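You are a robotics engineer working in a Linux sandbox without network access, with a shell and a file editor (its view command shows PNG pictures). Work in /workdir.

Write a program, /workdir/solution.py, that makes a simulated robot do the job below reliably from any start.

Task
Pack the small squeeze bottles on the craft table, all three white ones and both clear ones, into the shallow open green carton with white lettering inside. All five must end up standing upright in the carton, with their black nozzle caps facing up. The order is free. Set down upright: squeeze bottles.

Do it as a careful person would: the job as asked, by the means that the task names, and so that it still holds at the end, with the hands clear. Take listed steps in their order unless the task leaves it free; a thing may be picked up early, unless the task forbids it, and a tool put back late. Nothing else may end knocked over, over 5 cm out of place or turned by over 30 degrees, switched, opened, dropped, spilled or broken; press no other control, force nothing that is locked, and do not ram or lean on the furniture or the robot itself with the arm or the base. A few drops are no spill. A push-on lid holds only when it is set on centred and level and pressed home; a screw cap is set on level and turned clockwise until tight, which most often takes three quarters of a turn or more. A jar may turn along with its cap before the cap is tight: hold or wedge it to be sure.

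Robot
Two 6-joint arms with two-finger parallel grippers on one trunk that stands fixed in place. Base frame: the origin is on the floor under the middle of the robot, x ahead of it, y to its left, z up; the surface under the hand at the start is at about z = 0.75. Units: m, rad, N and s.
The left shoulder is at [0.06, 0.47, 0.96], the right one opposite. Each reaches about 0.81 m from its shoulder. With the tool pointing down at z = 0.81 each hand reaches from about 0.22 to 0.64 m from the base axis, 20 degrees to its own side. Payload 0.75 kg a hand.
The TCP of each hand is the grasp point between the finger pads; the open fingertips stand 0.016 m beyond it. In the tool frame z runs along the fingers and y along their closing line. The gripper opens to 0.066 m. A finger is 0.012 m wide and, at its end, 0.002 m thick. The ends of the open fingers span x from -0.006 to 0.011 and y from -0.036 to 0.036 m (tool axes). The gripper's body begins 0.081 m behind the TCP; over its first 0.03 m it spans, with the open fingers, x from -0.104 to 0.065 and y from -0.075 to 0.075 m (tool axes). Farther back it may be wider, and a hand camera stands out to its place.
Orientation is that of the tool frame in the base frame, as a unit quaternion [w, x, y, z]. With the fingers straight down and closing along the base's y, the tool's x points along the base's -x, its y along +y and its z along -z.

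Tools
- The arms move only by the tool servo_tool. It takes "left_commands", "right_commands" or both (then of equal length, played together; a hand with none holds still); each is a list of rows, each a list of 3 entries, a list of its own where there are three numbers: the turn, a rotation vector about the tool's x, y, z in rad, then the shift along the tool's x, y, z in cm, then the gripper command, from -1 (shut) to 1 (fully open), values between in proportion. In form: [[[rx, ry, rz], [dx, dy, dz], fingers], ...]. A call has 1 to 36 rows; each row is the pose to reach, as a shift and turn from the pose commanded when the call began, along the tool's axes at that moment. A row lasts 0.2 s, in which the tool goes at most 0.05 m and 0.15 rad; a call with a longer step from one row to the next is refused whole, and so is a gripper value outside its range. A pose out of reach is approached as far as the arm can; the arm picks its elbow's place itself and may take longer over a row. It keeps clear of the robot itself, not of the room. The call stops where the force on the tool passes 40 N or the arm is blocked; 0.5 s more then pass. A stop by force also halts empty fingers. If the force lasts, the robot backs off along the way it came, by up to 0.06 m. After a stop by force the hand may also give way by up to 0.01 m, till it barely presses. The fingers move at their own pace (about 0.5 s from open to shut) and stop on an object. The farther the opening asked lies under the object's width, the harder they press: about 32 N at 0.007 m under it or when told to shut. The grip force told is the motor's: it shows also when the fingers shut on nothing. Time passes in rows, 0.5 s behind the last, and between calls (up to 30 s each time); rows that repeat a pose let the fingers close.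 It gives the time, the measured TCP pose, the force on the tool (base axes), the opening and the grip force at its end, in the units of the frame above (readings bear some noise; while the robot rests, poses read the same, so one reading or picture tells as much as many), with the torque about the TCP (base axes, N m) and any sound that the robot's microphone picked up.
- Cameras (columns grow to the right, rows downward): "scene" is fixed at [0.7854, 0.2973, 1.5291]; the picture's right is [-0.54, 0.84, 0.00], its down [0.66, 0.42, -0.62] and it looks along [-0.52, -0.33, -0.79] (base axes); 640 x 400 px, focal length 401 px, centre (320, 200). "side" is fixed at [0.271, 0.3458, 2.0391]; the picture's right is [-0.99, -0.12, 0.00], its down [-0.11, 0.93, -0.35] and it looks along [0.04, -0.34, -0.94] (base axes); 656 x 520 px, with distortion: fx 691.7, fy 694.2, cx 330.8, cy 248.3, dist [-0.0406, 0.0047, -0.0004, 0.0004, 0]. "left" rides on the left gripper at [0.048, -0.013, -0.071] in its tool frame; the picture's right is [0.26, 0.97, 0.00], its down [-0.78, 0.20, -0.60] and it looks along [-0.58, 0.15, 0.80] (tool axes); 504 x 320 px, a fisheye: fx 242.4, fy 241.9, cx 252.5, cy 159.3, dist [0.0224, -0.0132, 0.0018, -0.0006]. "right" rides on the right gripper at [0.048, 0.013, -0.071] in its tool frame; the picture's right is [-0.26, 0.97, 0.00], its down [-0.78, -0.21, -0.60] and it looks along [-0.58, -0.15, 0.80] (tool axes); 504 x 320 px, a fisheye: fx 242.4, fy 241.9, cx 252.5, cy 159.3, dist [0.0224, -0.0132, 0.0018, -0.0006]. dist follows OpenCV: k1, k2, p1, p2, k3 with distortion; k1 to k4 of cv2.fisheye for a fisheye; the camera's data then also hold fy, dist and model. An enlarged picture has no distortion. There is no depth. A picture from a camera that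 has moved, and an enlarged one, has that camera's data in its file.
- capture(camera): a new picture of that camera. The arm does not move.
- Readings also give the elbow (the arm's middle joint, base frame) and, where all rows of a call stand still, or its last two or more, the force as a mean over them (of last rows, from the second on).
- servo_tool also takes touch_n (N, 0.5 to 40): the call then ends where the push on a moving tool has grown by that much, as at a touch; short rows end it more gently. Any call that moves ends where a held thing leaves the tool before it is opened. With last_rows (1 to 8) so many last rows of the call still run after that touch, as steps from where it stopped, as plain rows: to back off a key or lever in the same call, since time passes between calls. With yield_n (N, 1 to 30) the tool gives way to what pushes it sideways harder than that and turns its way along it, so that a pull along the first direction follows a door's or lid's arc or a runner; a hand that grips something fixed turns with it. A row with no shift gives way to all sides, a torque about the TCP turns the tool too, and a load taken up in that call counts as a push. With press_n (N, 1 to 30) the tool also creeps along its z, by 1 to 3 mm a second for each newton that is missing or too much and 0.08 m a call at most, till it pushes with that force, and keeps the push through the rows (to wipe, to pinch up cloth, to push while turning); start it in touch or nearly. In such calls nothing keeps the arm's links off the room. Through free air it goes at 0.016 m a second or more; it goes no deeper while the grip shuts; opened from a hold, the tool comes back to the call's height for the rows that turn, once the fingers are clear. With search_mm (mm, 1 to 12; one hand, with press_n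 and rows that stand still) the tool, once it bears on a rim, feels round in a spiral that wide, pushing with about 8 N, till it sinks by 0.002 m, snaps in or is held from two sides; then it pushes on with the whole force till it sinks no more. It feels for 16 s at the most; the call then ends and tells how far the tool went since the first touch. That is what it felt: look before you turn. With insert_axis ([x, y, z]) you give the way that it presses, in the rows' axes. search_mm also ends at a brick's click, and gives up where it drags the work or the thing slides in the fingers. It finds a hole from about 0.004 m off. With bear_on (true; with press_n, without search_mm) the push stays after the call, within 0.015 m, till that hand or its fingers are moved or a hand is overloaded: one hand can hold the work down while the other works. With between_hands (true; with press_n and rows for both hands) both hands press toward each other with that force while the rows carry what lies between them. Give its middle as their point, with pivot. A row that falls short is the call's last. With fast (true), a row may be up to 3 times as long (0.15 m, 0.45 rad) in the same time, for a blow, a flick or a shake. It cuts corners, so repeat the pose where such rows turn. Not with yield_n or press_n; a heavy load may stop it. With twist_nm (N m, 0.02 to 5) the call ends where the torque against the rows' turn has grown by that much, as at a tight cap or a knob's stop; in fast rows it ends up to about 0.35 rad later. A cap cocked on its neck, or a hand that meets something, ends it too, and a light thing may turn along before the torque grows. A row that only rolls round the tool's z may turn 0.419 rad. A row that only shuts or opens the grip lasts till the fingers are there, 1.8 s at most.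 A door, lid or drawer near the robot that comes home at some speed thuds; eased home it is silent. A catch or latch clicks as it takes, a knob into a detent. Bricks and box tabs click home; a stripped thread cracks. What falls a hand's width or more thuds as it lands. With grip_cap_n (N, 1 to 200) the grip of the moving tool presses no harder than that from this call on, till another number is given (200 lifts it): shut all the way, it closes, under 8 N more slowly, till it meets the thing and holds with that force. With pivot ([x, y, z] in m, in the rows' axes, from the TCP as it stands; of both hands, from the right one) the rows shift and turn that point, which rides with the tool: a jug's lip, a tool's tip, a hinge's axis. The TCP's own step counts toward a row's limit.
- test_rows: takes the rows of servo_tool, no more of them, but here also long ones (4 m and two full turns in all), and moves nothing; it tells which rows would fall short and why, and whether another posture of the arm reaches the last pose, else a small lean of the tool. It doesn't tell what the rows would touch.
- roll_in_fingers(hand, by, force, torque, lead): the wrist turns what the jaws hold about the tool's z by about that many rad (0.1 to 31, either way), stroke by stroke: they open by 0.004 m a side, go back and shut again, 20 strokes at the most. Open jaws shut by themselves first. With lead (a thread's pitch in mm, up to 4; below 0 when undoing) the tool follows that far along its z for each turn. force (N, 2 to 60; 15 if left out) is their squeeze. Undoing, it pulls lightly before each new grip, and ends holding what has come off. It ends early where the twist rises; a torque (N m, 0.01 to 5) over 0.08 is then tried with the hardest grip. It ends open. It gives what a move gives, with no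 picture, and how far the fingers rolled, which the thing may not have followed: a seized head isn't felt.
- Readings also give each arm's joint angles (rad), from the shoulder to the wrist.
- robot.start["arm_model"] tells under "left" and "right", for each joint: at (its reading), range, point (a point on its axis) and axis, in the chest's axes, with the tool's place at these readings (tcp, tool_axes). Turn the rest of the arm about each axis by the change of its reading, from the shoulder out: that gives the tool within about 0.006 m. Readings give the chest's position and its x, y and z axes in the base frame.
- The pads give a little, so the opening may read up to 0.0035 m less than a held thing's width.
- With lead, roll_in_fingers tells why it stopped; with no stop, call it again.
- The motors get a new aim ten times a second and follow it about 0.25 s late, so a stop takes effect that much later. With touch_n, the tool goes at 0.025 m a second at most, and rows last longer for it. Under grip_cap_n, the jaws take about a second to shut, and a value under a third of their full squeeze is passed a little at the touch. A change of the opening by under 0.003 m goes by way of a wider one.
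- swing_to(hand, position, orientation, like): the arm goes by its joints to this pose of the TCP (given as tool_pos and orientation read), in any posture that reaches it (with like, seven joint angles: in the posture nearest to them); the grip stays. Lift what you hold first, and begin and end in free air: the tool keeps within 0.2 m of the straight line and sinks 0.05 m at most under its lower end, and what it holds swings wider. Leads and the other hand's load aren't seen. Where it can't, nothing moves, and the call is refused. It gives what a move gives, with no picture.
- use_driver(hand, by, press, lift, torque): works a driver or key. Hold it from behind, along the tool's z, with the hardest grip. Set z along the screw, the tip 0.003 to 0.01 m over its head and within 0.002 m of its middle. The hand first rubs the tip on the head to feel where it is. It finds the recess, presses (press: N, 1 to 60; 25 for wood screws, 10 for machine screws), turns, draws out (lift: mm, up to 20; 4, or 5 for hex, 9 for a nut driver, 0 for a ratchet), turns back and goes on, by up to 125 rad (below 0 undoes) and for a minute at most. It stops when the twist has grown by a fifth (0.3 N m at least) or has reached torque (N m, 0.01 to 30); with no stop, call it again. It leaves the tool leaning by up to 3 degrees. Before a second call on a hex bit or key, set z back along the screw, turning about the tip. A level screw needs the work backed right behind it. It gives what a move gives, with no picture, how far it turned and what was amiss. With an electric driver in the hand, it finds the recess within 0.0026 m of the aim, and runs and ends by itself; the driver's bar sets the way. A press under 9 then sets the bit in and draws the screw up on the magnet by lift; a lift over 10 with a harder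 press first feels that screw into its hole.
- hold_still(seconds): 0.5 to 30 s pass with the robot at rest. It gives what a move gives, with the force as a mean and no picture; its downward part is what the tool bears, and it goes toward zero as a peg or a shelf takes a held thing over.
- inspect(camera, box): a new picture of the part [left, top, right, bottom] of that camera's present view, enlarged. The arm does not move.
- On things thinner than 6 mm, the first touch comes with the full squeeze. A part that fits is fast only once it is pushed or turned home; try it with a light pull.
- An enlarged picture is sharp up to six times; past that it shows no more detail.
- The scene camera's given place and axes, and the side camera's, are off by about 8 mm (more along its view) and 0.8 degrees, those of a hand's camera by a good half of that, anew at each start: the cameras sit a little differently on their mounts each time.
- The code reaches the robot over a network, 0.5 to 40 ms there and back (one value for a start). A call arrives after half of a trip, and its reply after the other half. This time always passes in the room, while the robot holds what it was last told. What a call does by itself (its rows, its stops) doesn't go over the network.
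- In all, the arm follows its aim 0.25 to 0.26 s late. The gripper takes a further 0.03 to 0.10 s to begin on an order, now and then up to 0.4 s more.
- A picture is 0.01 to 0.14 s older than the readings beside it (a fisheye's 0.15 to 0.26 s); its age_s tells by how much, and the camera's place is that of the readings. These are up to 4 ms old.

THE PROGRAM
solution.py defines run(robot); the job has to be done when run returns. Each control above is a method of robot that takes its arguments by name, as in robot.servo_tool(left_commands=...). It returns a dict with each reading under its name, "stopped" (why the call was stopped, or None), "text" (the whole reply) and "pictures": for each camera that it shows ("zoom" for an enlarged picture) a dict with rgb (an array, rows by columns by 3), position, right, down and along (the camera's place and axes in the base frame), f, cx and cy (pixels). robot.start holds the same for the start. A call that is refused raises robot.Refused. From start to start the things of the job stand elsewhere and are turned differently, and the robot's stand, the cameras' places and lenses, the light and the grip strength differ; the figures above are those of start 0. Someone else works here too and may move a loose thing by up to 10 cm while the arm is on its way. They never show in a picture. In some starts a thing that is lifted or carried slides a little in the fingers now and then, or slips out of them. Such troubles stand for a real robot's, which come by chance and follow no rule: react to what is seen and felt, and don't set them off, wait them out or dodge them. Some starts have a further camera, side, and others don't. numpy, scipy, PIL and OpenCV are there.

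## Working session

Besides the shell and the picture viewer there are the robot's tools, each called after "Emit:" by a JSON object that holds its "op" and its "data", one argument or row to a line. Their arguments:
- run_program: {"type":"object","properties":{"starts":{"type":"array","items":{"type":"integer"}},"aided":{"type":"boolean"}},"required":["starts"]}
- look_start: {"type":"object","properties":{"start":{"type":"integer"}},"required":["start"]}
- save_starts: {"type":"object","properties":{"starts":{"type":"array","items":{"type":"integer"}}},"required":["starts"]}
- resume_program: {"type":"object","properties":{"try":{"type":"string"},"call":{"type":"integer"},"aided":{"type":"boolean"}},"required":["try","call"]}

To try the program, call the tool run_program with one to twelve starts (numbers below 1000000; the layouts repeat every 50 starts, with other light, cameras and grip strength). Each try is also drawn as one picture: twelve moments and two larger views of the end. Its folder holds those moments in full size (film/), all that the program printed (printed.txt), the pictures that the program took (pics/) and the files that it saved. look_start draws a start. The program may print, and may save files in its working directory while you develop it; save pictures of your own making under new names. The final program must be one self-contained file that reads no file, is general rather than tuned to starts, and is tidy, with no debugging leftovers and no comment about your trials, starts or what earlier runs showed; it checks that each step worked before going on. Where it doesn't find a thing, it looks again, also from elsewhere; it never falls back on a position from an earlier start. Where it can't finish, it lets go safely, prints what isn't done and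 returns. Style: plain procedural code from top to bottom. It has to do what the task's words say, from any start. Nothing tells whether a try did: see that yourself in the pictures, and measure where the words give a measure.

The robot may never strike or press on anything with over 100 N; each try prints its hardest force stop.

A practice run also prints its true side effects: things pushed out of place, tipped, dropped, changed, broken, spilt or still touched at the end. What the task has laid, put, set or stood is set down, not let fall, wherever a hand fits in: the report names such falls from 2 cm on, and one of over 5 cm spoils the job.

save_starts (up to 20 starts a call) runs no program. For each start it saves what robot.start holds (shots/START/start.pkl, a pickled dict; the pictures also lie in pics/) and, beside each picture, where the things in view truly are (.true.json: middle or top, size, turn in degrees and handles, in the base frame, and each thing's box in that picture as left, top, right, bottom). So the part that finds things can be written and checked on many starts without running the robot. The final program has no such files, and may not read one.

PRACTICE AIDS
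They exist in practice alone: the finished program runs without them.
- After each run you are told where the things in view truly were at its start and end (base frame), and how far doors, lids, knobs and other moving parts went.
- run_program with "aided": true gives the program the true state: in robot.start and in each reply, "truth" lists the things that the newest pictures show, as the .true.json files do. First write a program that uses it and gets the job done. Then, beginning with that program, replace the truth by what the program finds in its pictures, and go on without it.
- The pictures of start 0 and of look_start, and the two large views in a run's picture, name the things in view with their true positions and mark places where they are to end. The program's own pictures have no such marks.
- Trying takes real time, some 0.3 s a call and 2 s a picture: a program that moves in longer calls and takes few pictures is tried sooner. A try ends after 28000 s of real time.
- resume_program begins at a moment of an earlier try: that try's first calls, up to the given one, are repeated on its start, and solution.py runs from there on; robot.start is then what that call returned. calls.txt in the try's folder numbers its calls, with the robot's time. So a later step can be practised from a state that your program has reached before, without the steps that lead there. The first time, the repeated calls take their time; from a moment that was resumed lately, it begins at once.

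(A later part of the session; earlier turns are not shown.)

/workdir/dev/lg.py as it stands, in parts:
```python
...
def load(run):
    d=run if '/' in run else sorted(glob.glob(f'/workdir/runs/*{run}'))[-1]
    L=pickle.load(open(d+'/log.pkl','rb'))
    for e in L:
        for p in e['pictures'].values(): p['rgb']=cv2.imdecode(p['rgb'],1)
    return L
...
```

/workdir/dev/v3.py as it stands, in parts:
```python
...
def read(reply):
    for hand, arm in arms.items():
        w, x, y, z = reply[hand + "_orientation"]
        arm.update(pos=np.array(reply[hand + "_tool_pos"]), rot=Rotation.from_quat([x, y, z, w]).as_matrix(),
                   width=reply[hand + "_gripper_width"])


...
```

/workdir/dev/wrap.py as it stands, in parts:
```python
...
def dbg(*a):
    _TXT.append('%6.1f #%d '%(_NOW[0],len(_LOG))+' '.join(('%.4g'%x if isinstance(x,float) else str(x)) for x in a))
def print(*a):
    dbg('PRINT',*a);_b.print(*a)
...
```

Emit:
{"op": "run_program", "data": {
  "starts": [200,510,516],
  "aided": true
}}

```text
start 200: the program ran to its end; ended at 81 s after 56 calls; force stops 0; side effects: none; picture: runs/015_start200/film.png
truly, at the start (base frame, m): white squeeze bottle middle [0.418, -0.248, 0.794], turned -172.0 degrees; green paint carton middle [0.548, 0.026, 0.768], turned 95.0 degrees; clear squeeze bottle middle [0.414, 0.125, 0.794], turned -29.0 degrees; white squeeze bottle middle [0.277, -0.226, 0.794], turned 92.0 degrees; white squeeze bottle middle [0.31, 0.067, 0.794], turned 116.0 degrees; clear squeeze bottle middle [0.42, -0.159, 0.794], turned 145.0 degrees; nozzle cap middle [0.31, 0.067, 0.85], turned 116.0 degrees; nozzle cap middle [0.418, -0.248, 0.85], turned -172.0 degrees; nozzle cap middle [0.414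, 0.125, 0.85], turned -29.0 degrees; nozzle cap middle [0.42, -0.159, 0.85], turned 145.0 degrees; dial middle [0.5, -0.47, 0.798], turned to 0.0 degrees (shut 0.0, open 355.0); nozzle cap middle [0.277, -0.226, 0.85], turned 92.0 degrees; spare palette middle [0.555, -0.315, 0.756], turned 180.0 degrees; bottle cap middle [0.673, -0.464, 0.945], turned 170.0 degrees; kitchen timer middle [0.5, -0.47, 0.767], turned -90.0 degrees; green soda bottle middle [0.673, -0.464, 0.849], turned 170.0 degrees
truly, at the end (base frame, m): white squeeze bottle middle [0.418, -0.248, 0.794], turned -172.0 degrees; green paint carton middle [0.548, 0.026, 0.768], turned 95.0 degrees; white squeeze bottle middle [0.277, -0.226, 0.794], turned 92.0 degrees; white squeeze bottle middle [0.574, 0.094, 0.818], turned 94.0 degrees; clear squeeze bottle middle [0.42, -0.159, 0.794], turned 145.0 degrees; nozzle cap middle [0.574, 0.094, 0.874], turned 94.0 degrees; blue ink pad middle [0.682, 0.145, 0.756], turned -90.0 degrees; nozzle cap middle [0.414, 0.125, 0.85], turned -29.0 degrees; rubber stamp middle [0.64, 0.25, 0.786], turned -90.0 degrees; work card middle [0.53, 0.27, 0.75], turned -90.0 degrees; tube cap middle [0.841, 0.101, 0.761], turned 93.0 degrees; tube cap middle [0.84, 0.12, 0.761], turned 93.0 degrees; tube cap middle [0.84, 0.138, 0.761], turned 93.0 degrees; yellow price sticker middle [0.816, -0.021, 0.75], turned 176.0 degrees; tube cap middle [0.839, 0.159, 0.761], turned 93.0 degrees; tube cap middle [0.838, 0.179, 0.761], turned 95.0 degrees
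truly, parts that move: dial turns from 0 (shut) to 355 (open) degrees: 0 at the start, 0 to 0 on the way, 0 at the end
0 of 5 bottles stand in the carton.

start 510: the program ran to its end; ended at 86 s after 60 calls; force stops 0; side effects: none; picture: runs/015_start510/film.png
truly, at the start (base frame, m): white squeeze bottle middle [0.373, -0.053, 0.794], turned -111.0 degrees; green paint carton middle [0.421, 0.165, 0.768], turned 19.0 degrees; clear squeeze bottle middle [0.413, 0.41, 0.794], turned 83.0 degrees; white squeeze bottle middle [0.319, -0.171, 0.794], turned -16.0 degrees; white squeeze bottle middle [0.312, 0.397, 0.794], turned 43.0 degrees; clear squeeze bottle middle [0.223, 0.061, 0.794], turned 147.0 degrees; nozzle cap middle [0.373, -0.053, 0.85], turned -111.0 degrees; nozzle cap middle [0.413, 0.41, 0.85], turned 83.0 degrees; nozzle cap middle [0.312, 0.397, 0.85], turned 43.0 degrees; nozzle cap middle [0.223, 0.061, 0.85], turned 147.0 degrees; nozzle cap middle [0.319, -0.171, 0.85], turned -16.0 degrees; work card middle [0.48, 0.37, 0.75], turned -90.0 degrees; rubber stamp middle [0.59, 0.35, 0.786], turned -90.0 degrees; hair dryer cord middle [0.554, 0.49, 0.769]; hair dryer plug middle [0.475, 0.6, 0.802], turned 0.0 degrees; spare palette middle [0.505, -0.215, 0.756], turned 180.0 degrees
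truly, at the end (base frame, m): white squeeze bottle middle [0.373, -0.053, 0.794], turned -111.0 degrees; green paint carton middle [0.422, 0.165, 0.768], turned 19.0 degrees; clear squeeze bottle middle [0.5, 0.153, 0.818], turned 72.0 degrees; white squeeze bottle middle [0.319, -0.171, 0.794], turned -16.0 degrees; white squeeze bottle middle [0.312, 0.397, 0.794], turned 43.0 degrees; clear squeeze bottle middle [0.223, 0.061, 0.794], turned 147.0 degrees; nozzle cap middle [0.5, 0.153, 0.874], turned 72.0 degrees; blue ink pad middle [0.632, 0.245, 0.756], turned -90.0 degrees; rubber stamp middle [0.59, 0.35, 0.786], turned -90.0 degrees; work card middle [0.48, 0.37, 0.75], turned -90.0 degrees; nozzle cap middle [0.373, -0.053, 0.85], turned -111.0 degrees; nozzle cap middle [0.223, 0.061, 0.85], turned 147.0 degrees; tube cap middle [0.791, 0.2, 0.761], turned 93.0 degrees; tube cap middle [0.791, 0.22, 0.761], turned 93.0 degrees; mop brush middle [0.708, -0.062, 0.755], turned -106.0 degrees; tube cap middle [0.79, 0.238, 0.761], turned 93.0 degrees
truly, parts that move: dial turns from 0 (shut) to 355 (open) degrees: 0 at the start, 0 to 0 on the way, 0 at the end; dryer switch slides from 0 (shut) to 12 (open) mm: -0 at the start, -0 to -0 on the way, -0 at the end; dryer fan turns from 0 (shut) to 360 (open) degrees: -0.1 at the start, -0.1 to -0.1 on the way, -0.1 at the end
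0 of 5 bottles stand in the carton.

start 516: the program ran to its end; ended at 86 s after 56 calls; force stops 0; side effects: none; picture: runs/015_start516/film.png
truly, at the start (base frame, m): white squeeze bottle middle [0.509, -0.105, 0.794], turned -82.0 degrees; green paint carton middle [0.453, 0.056, 0.768], turned 146.0 degrees; clear squeeze bottle middle [0.369, 0.303, 0.794], turned -30.0 degrees; white squeeze bottle middle [0.243, -0.163, 0.794], turned -55.0 degrees; white squeeze bottle middle [0.253, 0.258, 0.794], turned -166.0 degrees; clear squeeze bottle middle [0.388, -0.141, 0.794], turned -75.0 degrees; nozzle cap middle [0.369, 0.303, 0.85], turned -30.0 degrees; nozzle cap middle [0.253, 0.258, 0.85], turned -166.0 degrees; work card middle [0.48, 0.32, 0.75], turned -90.0 degrees; stoneware jar middle [0.455, -0.57, 0.802], turned -180.0 degrees; mug lid middle [0.583, -0.576, 0.88], turned -180.0 degrees; rubber stamp middle [0.59, 0.3, 0.786], turned -90.0 degrees; bottle cap middle [0.673, -0.623, 0.959], turned 168.0 degrees; blue ink pad middle [0.632, 0.195, 0.756], turned -90.0 degrees; nozzle cap middle [0.509, -0.105, 0.85], turned -82.0 degrees; nozzle cap middle [0.388, -0.141, 0.85], turned -75.0 degrees
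truly, at the end (base frame, m): white squeeze bottle middle [0.509, -0.105, 0.794], turned -82.0 degrees; green paint carton middle [0.454, 0.056, 0.768], turned 146.0 degrees; clear squeeze bottle middle [0.369, 0.303, 0.794], turned -30.0 degrees; white squeeze bottle middle [0.527, 0.049, 0.818], turned 38.0 degrees; white squeeze bottle middle [0.253, 0.258, 0.794], turned -166.0 degrees; clear squeeze bottle middle [0.388, -0.141, 0.794], turned -75.0 degrees; nozzle cap middle [0.527, 0.049, 0.874], turned 38.0 degrees; nozzle cap middle [0.509, -0.105, 0.85], turned -82.0 degrees; blue ink pad middle [0.632, 0.195, 0.756], turned -90.0 degrees; yellow price sticker middle [0.766, 0.029, 0.75], turned 176.0 degrees; nozzle cap middle [0.388, -0.141, 0.85], turned -75.0 degrees; mop brush middle [0.708, -0.111, 0.755], turned -106.0 degrees; clear plastic cup middle [0.763, -0.073, 0.809], turned 180.0 degrees; clear plastic cup middle [0.763, -0.073, 0.805], turned 180.0 degrees; clear plastic cup middle [0.763, -0.073, 0.801], turned 180.0 degrees; clear plastic cup middle [0.763, -0.073, 0.798], turned 180.0 degrees
truly, parts that move: dial turns from 0 (shut) to 355 (open) degrees: 0 at the start, 0 to 0 on the way, 0 at the end
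0 of 5 bottles stand in the carton.
```

```bash
cd /workdir; python3 - <<'E'
import sys,pickle
import numpy as np;np.set_printoptions(precision=4,suppress=True,linewidth=220)
for r,a,b in (('014_start516',36,45),('015_start516',33,44)):
    L=pickle.load(open(f'runs/{r}/log.pkl','rb'));print(r)
    for i in range(a,b):
        e=L[i]
        if e['call']=='capture': 
            T=[t for t in e.get('truth') or [] if 'white sq' in t['name'] and abs(t['centre'][1]+0.16)<0.03]
            print(i+1,'capture',[t['centre'] for t in T]);continue
        print(i+1,e['call'],e['time'],np.array(e['left_tool_pos']),np.array(e['left_orientation']),e['left_gripper_width'],e['left_grasp_force'],e['left_wrist_force'],{k:(np.round(v[1],1).tolist(),round(v[2],2)) if 'commands' in k else v for k,v in e['args'].items()},(e['stopped'] or '')[:20])
L=pickle.load(open(f'runs/014_start516/log.pkl','rb'));print(L[42]['text'][:300])
E
grep " plan " runs/015_start516/dbg.txt | cut -c1-170; sed -n 40,45p runs/014_start516/calls.txt | cut -c1-200
```

```text
014_start516
37 hold_still 77.1 [ 0.2375 -0.1428  0.8256] [ 0.246  0.749  0.552 -0.273] 0.0601 0.1 [-7.3, 19.2, 5.0] {'seconds': 0.5} 
38 capture [[0.243, -0.163, 0.794]]
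39 servo_tool 78.5 [ 0.2336 -0.1667  0.8036] [ 0.247  0.748  0.552 -0.272] 0.0601 0.0 [-7.9, 20.8, 4.9] {'left_commands': ([-0.2, 0.1, 3.4], 0.82)} 
40 hold_still 79.5 [ 0.2336 -0.1671  0.8035] [ 0.248  0.749  0.552 -0.272] 0.0601 0.1 [-7.7, 20.8, 5.4] {'seconds': 0.5} 
41 capture [[0.243, -0.163, 0.794]]
42 servo_tool 82.5 [ 0.234  -0.168   0.8042] [ 0.248  0.749  0.552 -0.27 ] 0.0337 18.5 [-6.3, 17.2, 4.8] {'left_commands': ([0.0, 0.0, 0.0], -1.0), 'grip_cap_n': 20} 
43 servo_tool 86.0 [ 0.233  -0.1687  0.966 ] [ 0.229  0.751  0.559 -0.265] 0.0 22.7 [0.0, -1.0, 0.9] {'left_commands': ([-13.2, 1.3, -13.9], -1.0)} stopped in row 12 (l
44 servo_tool 86.9 [ 0.2323 -0.1681  0.9924] [ 0.224  0.752  0.561 -0.265] 0.0 23.4 [-7.6, 17.6, -8.0] {'left_commands': ([-2.2, 0.2, -2.6], -1.0)} 
45 servo_tool 92.9 [0.2866 0.4696 1.0531] [-0.013  0.039  0.999 -0.006] 0.066 0.1 [-10.5, -1.4, -9.8] {'left_commands': ([43.3, -11.4, -46.3], 1.0)} 
015_start516
34 hold_still 59.7 [ 0.2441 -0.1182  0.8477] [ 0.24   0.753  0.552 -0.264] 0.0602 0.1 [-7.2, 17.5, 4.5] {'seconds': 0.5} 
35 capture [[0.243, -0.163, 0.794]]
36 servo_tool 61.0 [ 0.2389 -0.1458  0.8244] [ 0.243  0.751  0.551 -0.27 ] 0.0602 0.1 [-8.1, 19.6, 4.5] {'left_commands': ([-0.6, 0.1, 3.5], 0.82)} 
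37 hold_still 62.0 [ 0.2391 -0.1463  0.8246] [ 0.244  0.751  0.551 -0.27 ] 0.0602 0.0 [-7.5, 18.8, 5.5] {'seconds': 0.5} 
38 capture [[0.243, -0.163, 0.794]]
39 servo_tool 63.3 [ 0.2346 -0.1706  0.8014] [ 0.245  0.751  0.551 -0.268] 0.0602 0.1 [-9.5, 22.2, 4.9] {'left_commands': ([-0.2, 0.0, 3.4], 0.82)} 
40 hold_still 64.3 [ 0.2346 -0.1709  0.8014] [ 0.245  0.751  0.551 -0.269] 0.0602 0.1 [-8.1, 20.8, 5.8] {'seconds': 0.5} 
41 capture [[0.243, -0.163, 0.794]]
42 servo_tool 67.1 [ 0.2349 -0.1721  0.8021] [ 0.249  0.75   0.551 -0.269] 0.0319 18.6 [-0.2, 2.4, 4.0] {'left_commands': ([0.0, 0.0, 0.0], -1.0), 'grip_cap_n': 20} 
43 servo_tool 70.0 [ 0.2338 -0.1717  0.9628] [ 0.227  0.752  0.561 -0.262] 0.0319 17.9 [-0.6, 3.2, -9.4] {'left_commands': ([-13.2, 1.3, -14.1], -1.0)} 
44 servo_tool 74.1 [0.5325 0.0428 0.9855] [ 0.366  0.129  0.922 -0.009] 0.0319 18.0 [-17.2, 20.6, -6.4] {'left_commands': ([22.8, 23.1, -17.9], -1.0)} 
time: 86.0
left_tool_pos: [0.233, -0.1687, 0.966]
left_orientation: [0.229, 0.751, 0.559, -0.265]
left_wrist_force: [0.0, -1.0, 0.9]
left_wrist_torque: [-0.07, -0.15, 0.08]
left_gripper_width: 0.0
left_grasp_force: 22.7
left_joint angles: [1.196, 0.759, 0.0, 0.878, 0.471, 0.937, -0.84]
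left_elbow: [
  42.3 #24 plan 7.907 left [ 0.2489 -0.1572  0.8076 -1.8003 -0.      0.7854] [ 0.5371  0.0538  0.8318 -0.1955  0.      0.7854]
40 79.5 s capture
41 82.5 s servo_tool
42 86.0 s servo_tool
43 86.9 s servo_tool
44 92.9 s servo_tool
45 93.6 s swing_to
```

```bash
cd /workdir; cat dev/v3.py dev/wrap.py > solution.py; python3 - <<'E'
import glob,re,numpy as np
for runs in (('007','008','009'),('010','012','014')):
    W=[];Z=[]
    for r in runs:
        for f in glob.glob(f'runs/{r}_*/dbg.txt'):
            T=open(f).read().split('\n');new=False
            for l in T:
                if ' look ' in l: new=True
                if ' held ' in l and new and 'local' in l and ' w ' in l:
                    new=False;W.append(float(l.split(' w ')[1]));Z.append(np.array(l.split('local [')[1].split(']')[0].split(),float))
    if W: print(runs,len(W),'width',np.percentile(W,[5,25,50,75,95]).round(4),'in hand mm',np.mean(Z,0).round(1),np.std(Z,0).round(1))
E
```

```text
Traceback (most recent call last):
  File "<stdin>", line 10, in <module>
ValueError: could not convert string to float: '0.0329 footz 0.93'
```

Emit:
{"op": "run_program", "data": {
  "starts": [200,500,510,516],
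  "aided": true
}}

```text
start 200: the program ran to its end; ended at 290 s after 218 calls; force stops 0; side effects: none; picture: runs/016_start200/film.png
truly, at the start (base frame, m): white squeeze bottle middle [0.418, -0.248, 0.794], turned -172.0 degrees; green paint carton middle [0.548, 0.026, 0.768], turned 95.0 degrees; clear squeeze bottle middle [0.414, 0.125, 0.794], turned -29.0 degrees; white squeeze bottle middle [0.277, -0.226, 0.794], turned 92.0 degrees; white squeeze bottle middle [0.31, 0.067, 0.794], turned 116.0 degrees; clear squeeze bottle middle [0.42, -0.159, 0.794], turned 145.0 degrees; nozzle cap middle [0.31, 0.067, 0.85], turned 116.0 degrees; nozzle cap middle [0.418, -0.248, 0.85], turned -172.0 degrees; nozzle cap middle [0.414, 0.125, 0.85], turned -29.0 degrees; nozzle cap middle [0.42, -0.159, 0.85], turned 145.0 degrees; dial middle [0.5, -0.47, 0.798], turned to 0.0 degrees (shut 0.0, open 355.0); nozzle cap middle [0.277, -0.226, 0.85], turned 92.0 degrees; spare palette middle [0.555, -0.315, 0.756], turned 180.0 degrees; bottle cap middle [0.673, -0.464, 0.945], turned 170.0 degrees; kitchen timer middle [0.5, -0.47, 0.767], turned -90.0 degrees; green soda bottle middle [0.673, -0.464, 0.849], turned 170.0 degrees
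truly, at the end (base frame, m): white squeeze bottle middle [0.531, -0.042, 0.818], turned -106.0 degrees; green paint carton middle [0.549, 0.026, 0.768], turned 95.0 degrees; clear squeeze bottle middle [0.509, 0.087, 0.818], turned -24.0 degrees; white squeeze bottle middle [0.519, 0.029, 0.818], turned 49.0 degrees; white squeeze bottle middle [0.571, 0.094, 0.818], turned 80.0 degrees; clear squeeze bottle middle [0.59, -0.039, 0.818], turned -171.0 degrees; stoneware jar middle [0.505, -0.62, 0.802], turned -180.0 degrees
truly, parts that move: dial turns from 0 (shut) to 355 (open) degrees: 0 at the start, 0 to 0 on the way, 0 at the end; dryer switch slides from 0 (shut) to 12 (open) mm: -0 at the start, -0 to -0 on the way, -0 at the end
5 of 5 bottles stand in the carton.

start 500: the program ran to its end; ended at 304 s after 227 calls; force stops 0; side effects: none; picture: runs/016_start500/film.png
truly, at the start (base frame, m): white squeeze bottle middle [0.418, -0.248, 0.794], turned -172.0 degrees; green paint carton middle [0.548, 0.026, 0.768], turned 95.0 degrees; clear squeeze bottle middle [0.414, 0.125, 0.794], turned -29.0 degrees; white squeeze bottle middle [0.277, -0.226, 0.794], turned 92.0 degrees; white squeeze bottle middle [0.31, 0.067, 0.794], turned 116.0 degrees; clear squeeze bottle middle [0.42, -0.159, 0.794], turned 145.0 degrees; nozzle cap middle [0.418, -0.248, 0.85], turned -172.0 degrees; nozzle cap middle [0.42, -0.159, 0.85], turned 145.0 degrees; nozzle cap middle [0.31, 0.067, 0.85], turned 116.0 degrees; nozzle cap middle [0.277, -0.226, 0.85], turned 92.0 degrees; nozzle cap middle [0.414, 0.125, 0.85], turned -29.0 degrees; spare palette middle [0.555, -0.315, 0.756], turned 180.0 degrees; dial middle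 [0.5, -0.47, 0.798], turned to 0.0 degrees (shut 0.0, open 355.0); work card middle [0.53, 0.27, 0.75], turned -90.0 degrees; kitchen timer middle [0.5, -0.47, 0.767], turned -90.0 degrees; bottle cap middle [0.673, -0.464, 0.945], turned 170.0 degrees
truly, at the end (base frame, m): white squeeze bottle middle [0.593, -0.036, 0.818], turned 103.0 degrees; green paint carton middle [0.55, 0.026, 0.768], turned 95.0 degrees; clear squeeze bottle middle [0.505, 0.087, 0.818], turned -21.0 degrees; white squeeze bottle middle [0.525, 0.029, 0.818], turned 33.0 degrees; white squeeze bottle middle [0.572, 0.097, 0.818], turned 99.0 degrees; clear squeeze bottle middle [0.533, -0.041, 0.818], turned -179.0 degrees; stoneware jar middle [0.505, -0.62, 0.802], turned 180.0 degrees
truly, parts that move: dial turns from 0 (shut) to 355 (open) degrees: 0 at the start, 0 to 0 on the way, 0 at the end; dryer switch slides from 0 (shut) to 12 (open) mm: -0 at the start, -0 to -0 on the way, -0 at the end
5 of 5 bottles stand in the carton.

start 510: the program ran to its end; ended at 370 s after 283 calls; force stops 0; side effects: none; picture: runs/016_start510/film.png
truly, at the start (base frame, m): white squeeze bottle middle [0.373, -0.053, 0.794], turned -111.0 degrees; green paint carton middle [0.421, 0.165, 0.768], turned 19.0 degrees; clear squeeze bottle middle [0.413, 0.41, 0.794], turned 83.0 degrees; white squeeze bottle middle [0.319, -0.171, 0.794], turned -16.0 degrees; white squeeze bottle middle [0.312, 0.397, 0.794], turned 43.0 degrees; clear squeeze bottle middle [0.223, 0.061, 0.794], turned 147.0 degrees; nozzle cap middle [0.373, -0.053, 0.85], turned -111.0 degrees; nozzle cap middle [0.413, 0.41, 0.85], turned 83.0 degrees; nozzle cap middle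 [0.312, 0.397, 0.85], turned 43.0 degrees; nozzle cap middle [0.223, 0.061, 0.85], turned 147.0 degrees; nozzle cap middle [0.319, -0.171, 0.85], turned -16.0 degrees; work card middle [0.48, 0.37, 0.75], turned -90.0 degrees; rubber stamp middle [0.59, 0.35, 0.786], turned -90.0 degrees; hair dryer cord middle [0.554, 0.49, 0.769]; hair dryer plug middle [0.475, 0.6, 0.802], turned 0.0 degrees; spare palette middle [0.505, -0.215, 0.756], turned 180.0 degrees
truly, at the end (base frame, m): white squeeze bottle middle [0.43, 0.13, 0.818], turned -58.0 degrees; green paint carton middle [0.422, 0.165, 0.768], turned 19.0 degrees; clear squeeze bottle middle [0.392, 0.187, 0.818], turned 68.0 degrees; white squeeze bottle middle [0.365, 0.146, 0.818], turned -44.0 degrees; white squeeze bottle middle [0.501, 0.153, 0.818], turned 68.0 degrees; clear squeeze bottle middle [0.479, 0.214, 0.818], turned 109.0 degrees; used round brush middle [0.209, -1.001, 0.841], turned -180.0 degrees; hair dryer plug middle [0.475, 0.6, 0.802], turned 0.0 degrees; stoneware jar middle [0.455, -0.52, 0.802], turned 180.0 degrees; used filbert brush middle [0.212, -1.019, 0.836], turned 180.0 degrees; brown brush pot middle [0.23, -1.01, 0.802], turned 180.0 degrees
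truly, parts that move: dial turns from 0 (shut) to 355 (open) degrees: 0 at the start, 0 to 0 on the way, 0 at the end; dryer switch slides from 0 (shut) to 12 (open) mm: -0 at the start, -0 to -0 on the way, -0 at the end; dryer fan turns from 0 (shut) to 360 (open) degrees: -0.1 at the start, -0.1 to -0.1 on the way, -0.1 at the end
5 of 5 bottles stand in the carton.

start 516: the program ran to its end; ended at 298 s after 229 calls; force stops 0; side effects: none; picture: runs/016_start516/film.png
truly, at the start (base frame, m): white squeeze bottle middle [0.509, -0.105, 0.794], turned -82.0 degrees; green paint carton middle [0.453, 0.056, 0.768], turned 146.0 degrees; clear squeeze bottle middle [0.369, 0.303, 0.794], turned -30.0 degrees; white squeeze bottle middle [0.243, -0.163, 0.794], turned -55.0 degrees; white squeeze bottle middle [0.253, 0.258, 0.794], turned -166.0 degrees; clear squeeze bottle middle [0.388, -0.141, 0.794], turned -75.0 degrees; nozzle cap middle [0.369, 0.303, 0.85], turned -30.0 degrees; nozzle cap middle [0.253, 0.258, 0.85], turned -166.0 degrees; work card middle [0.48, 0.32, 0.75], turned -90.0 degrees; stoneware jar middle [0.455, -0.57, 0.802], turned -180.0 degrees; mug lid middle [0.583, -0.576, 0.88], turned -180.0 degrees; rubber stamp middle [0.59, 0.3, 0.786], turned -90.0 degrees; bottle cap middle [0.673, -0.623, 0.959], turned 168.0 degrees; blue ink pad middle [0.632, 0.195, 0.756], turned -90.0 degrees; nozzle cap middle [0.509, -0.105, 0.85], turned -82.0 degrees; nozzle cap middle [0.388, -0.141, 0.85], turned -75.0 degrees
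truly, at the end (base frame, m): white squeeze bottle middle [0.496, -0.01, 0.818], turned -88.0 degrees; green paint carton middle [0.454, 0.056, 0.768], turned 146.0 degrees; clear squeeze bottle middle [0.416, 0.122, 0.818], turned -62.0 degrees; white squeeze bottle middle [0.534, 0.046, 0.818], turned 35.0 degrees; white squeeze bottle middle [0.484, 0.078, 0.818], turned 137.0 degrees; clear squeeze bottle middle [0.401, 0.055, 0.818], turned -19.0 degrees; stoneware jar middle [0.455, -0.57, 0.802], turned -180.0 degrees; hair dryer plug middle [0.475, 0.55, 0.802], turned 0.0 degrees; used round brush middle [0.21, -1.051, 0.841], turned -180.0 degrees
truly, parts that move: dial turns from 0 (shut) to 355 (open) degrees: 0 at the start, 0 to 0 on the way, 0 at the end; dryer fan turns from 0 (shut) to 360 (open) degrees: -0.1 at the start, -0.1 to -0.1 on the way, -0.1 at the end
5 of 5 bottles stand in the carton.
```

```bash
cd /workdir; grep -h "STOPPED\|FAILED" runs/016_*/dbg.txt | cut -c1-120; diff <(sed -n '/^def sight/,/^def check_load/p' dev/v3.py) <(sed -n '/^def sight/,/^def check_load/p' dev/v5.py) | cut -c1-170; cat > t38.py <<'E'
import sys,pickle,glob
import numpy as np;np.set_printoptions(precision=1,suppress=True,linewidth=220)
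from scipy.spatial.transform import Rotation as Ro
for grp in (('009','016'),('010','012','014')):
    rows=[]
    for d in sorted(sum([glob.glob(f'runs/{g}_*/log.pkl') for g in grp],[])):
        L=pickle.load(open(d,'rb'))
        for i,e in enumerate(L[:-1]):
            if e['call']=='servo_tool' and 'grip_cap_n' in e['args']:
                h='left' if 'left_commands' in e['args'] else 'right'
                if e['args'][h+'_commands'][2]>-1 or not 0.025<e[h+'_gripper_width']<0.04: continue
                P=[x for x in L[:i] if h+'_tool_pos' in x][-1];N=L[i+1]
                slip='held thing' in (N['stopped'] or '')
                rows.append((slip,1000*e[h+'_gripper_width'],e[h+'_grasp_force'],e['time']-P['time'],N['time']-e['time'],1000*np.linalg.norm(np.subtract(e[h+'_tool_pos'],P[h+'_tool_pos'])),np.linalg.norm(e[h+'_wrist_force']),1000*e[h+'_tool_pos'][2]))
    R=np.array(rows,float);print(grp,len(R),'slip width force t_shut t_lift moved |F| z')
    print(np.percentile(R[R[:,0]==0],[5,25,50,75,95],axis=0))
    if R[:,0].any(): print(R[R[:,0]==1])
E
python3 t38.py
```

```text
 291.8 #230 PUT FAILED
 327.0 #256 PUT FAILED
1c1
< def sight(robot, hand, bottle, radius, level):
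---
> def sight(robot, hand, bottle, radius):
3,6c3,6
<     arm = arms[hand]
<     fits = bottles_near(hand_view(robot, hand), bottle, radius, 0.008, standing(arm["pos"], level, 0.07, 0.005),
<                         4 if radius > 0.02 else 2)
<     dbg("look", radius, "tcp", arm["pos"], *["%s%s %.2f" % (np.round(1000 * (f[0][0] - bottle[0])), np.round(np.degrees(f[0][1][:2] - bottle[1][:2]), 1), f[1]) for f in
---
>     arm, first = arms[hand], radius > 0.02
>     prior = resting(bottle, arm["pos"], *((0.07, 0.008, 1) if first else (0.025, 0.002, 0.3 * radius)))
>     fits = bottles_near(hand_view(robot, hand), bottle, radius, radius / 2, prior, 4 if first else 2)
>     dbg("look", radius, "tcp", arm["pos"], *["%s%s %.2f" % (np.round(1000 * (f[0][0] - bottle[0])), np.round(np.degrees(f[0][1] - bottle[1]), 1), f[1]) for f in fits])
10a11,12
>     if not upright(bottle):
>         return foot, axis
20c22
<     hand, mapped, rot = step["hand"], step["bottle"], attitude(step["take"])
---
>     hand, mapped = step["hand"], step["bottle"]
21a24,27
> 
>     def grip(bottle):
>         return grip_pose(hand, bottle, turn_between(mapped[1], bottle[1]) @ attitude(step["take"]))
> 
25c31
<     bottle = sight(robot, hand, (mapped[0] + arm["offset"], mapped[1]), 0.04, mapped[0][2] + arm["offset"][2])
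---
>     bottle = sight(robot, hand, (mapped[0] + arm["offset"], mapped[1]), 0.05)
28c34
<     found, pose = (bottle[0] - arm["offset"], bottle[1]), grip_pose(hand, bottle, rot)
---
>     found = bottle[0] - arm["offset"], bottle[1]
30c36
<             apart(found, mapped) > 0.02 and clearance(hand, pose, WIDE, others) < 0.003):
---
>             apart(found, mapped) > 0.02 and clearance(hand, grip(bottle), WIDE, others) < 0.003):
32c38
<     if apart(found, mapped) > 0.01 and not move(robot, hand, stand_off(pose)):
---
>     if apart(found, mapped) > 0.01 and not move(robot, hand, stand_off(grip(bottle))):
35c41
<         if not settle(robot, hand, backed(grip_pose(hand, bottle, rot), back), tolerance):
---
>         if not settle(robot, hand, backed(grip(bottle), back), tolerance):
37,38c43,44
<         seen = sight(robot, hand, bottle, radius, bottle[0][2])
<         if seen is None and back:
---
>         seen = sight(robot, hand, bottle, radius)
>         if seen is None and back and upright(bottle):
41,42c47
<     pose = grip_pose(hand, bottle, rot)
<     if length(pose[:3] - arm["pos"]) > 0.004 and not settle(robot, hand, pose, 0.003):
---
>     if length(grip(bottle)[:3] - arm["pos"]) > 0.004 and not settle(robot, hand, grip(bottle), 0.003):
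48c53
<     arm["load"] = (bottle[0] - arm["pos"]) @ axes, bottle[1] @ axes
---
>     arm.update(load=((bottle[0] - arm["pos"]) @ axes, bottle[1] @ axes), origin=dict(hand=hand, goal=found, put=step["take"]))
50,55d54
< 
< 
< def load_pose(hand):
<     arm = arms[hand]
<     axes = arm["rot"] @ arm["skew"]
<     return arm["pos"] + axes @ arm["load"][0], axes @ arm["load"][1]
('009', '016') 60 slip width force t_shut t_lift moved |F| z
[[  0.   32.3  16.3   2.1   2.7   0.4   4.5 799.8]
 [  0.   33.2  18.    2.7   2.9   0.9   6.4 805.4]
 [  0.   33.4  19.    2.7   2.9   1.3   7.8 808.2]
 [  0.   33.9  19.6   2.9   3.    1.8  10.7 810.6]
 [  0.   34.8  20.6   2.9   3.1   2.3  14.2 813.1]]
('010', '012', '014') 152 slip width force t_shut t_lift moved |F| z
[[  0.   32.6  17.5   2.3   2.7   0.5   5.5 774.6]
 [  0.   33.3  18.3   2.7   2.9   1.    6.7 805.5]
 [  0.   33.6  18.9   2.9   2.9   1.4   8.4 807.8]
 [  0.   34.3  19.4   3.    3.    1.8  11.6 809.9]
 [  0.   34.8  21.4   3.    3.4   2.7  14.2 814.1]]
[[  1.   34.7  19.7   3.    3.    1.4   7.1 804.3]
 [  1.   33.9  17.5   2.7   2.6   0.9   7.3 809.7]
 [  1.   33.6  17.9   2.8   2.6   0.3  11.  804.5]
 [  1.   34.4  18.2   2.7   2.6   1.5   6.9 809.4]
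 [  1.   33.9  18.2   2.8   2.8   1.6   9.8 801.2]
 [  1.   33.4  18.3   2.7   2.6   0.9   5.9 799.5]
 [  1.   34.3  19.3   2.8   2.3   1.5   8.8 807.7]
 [  1.   33.5  18.3   2.9   3.    0.4  12.1 809.1]
 [  1.   33.3  19.2   2.8   2.9   2.1   5.4 809.4]
 [  1.   33.3  19.8   2.9   2.2   1.2   6.8 810.2]
 [  1.   33.7  18.5   3.    3.5   1.2  18.9 804.2]]
```

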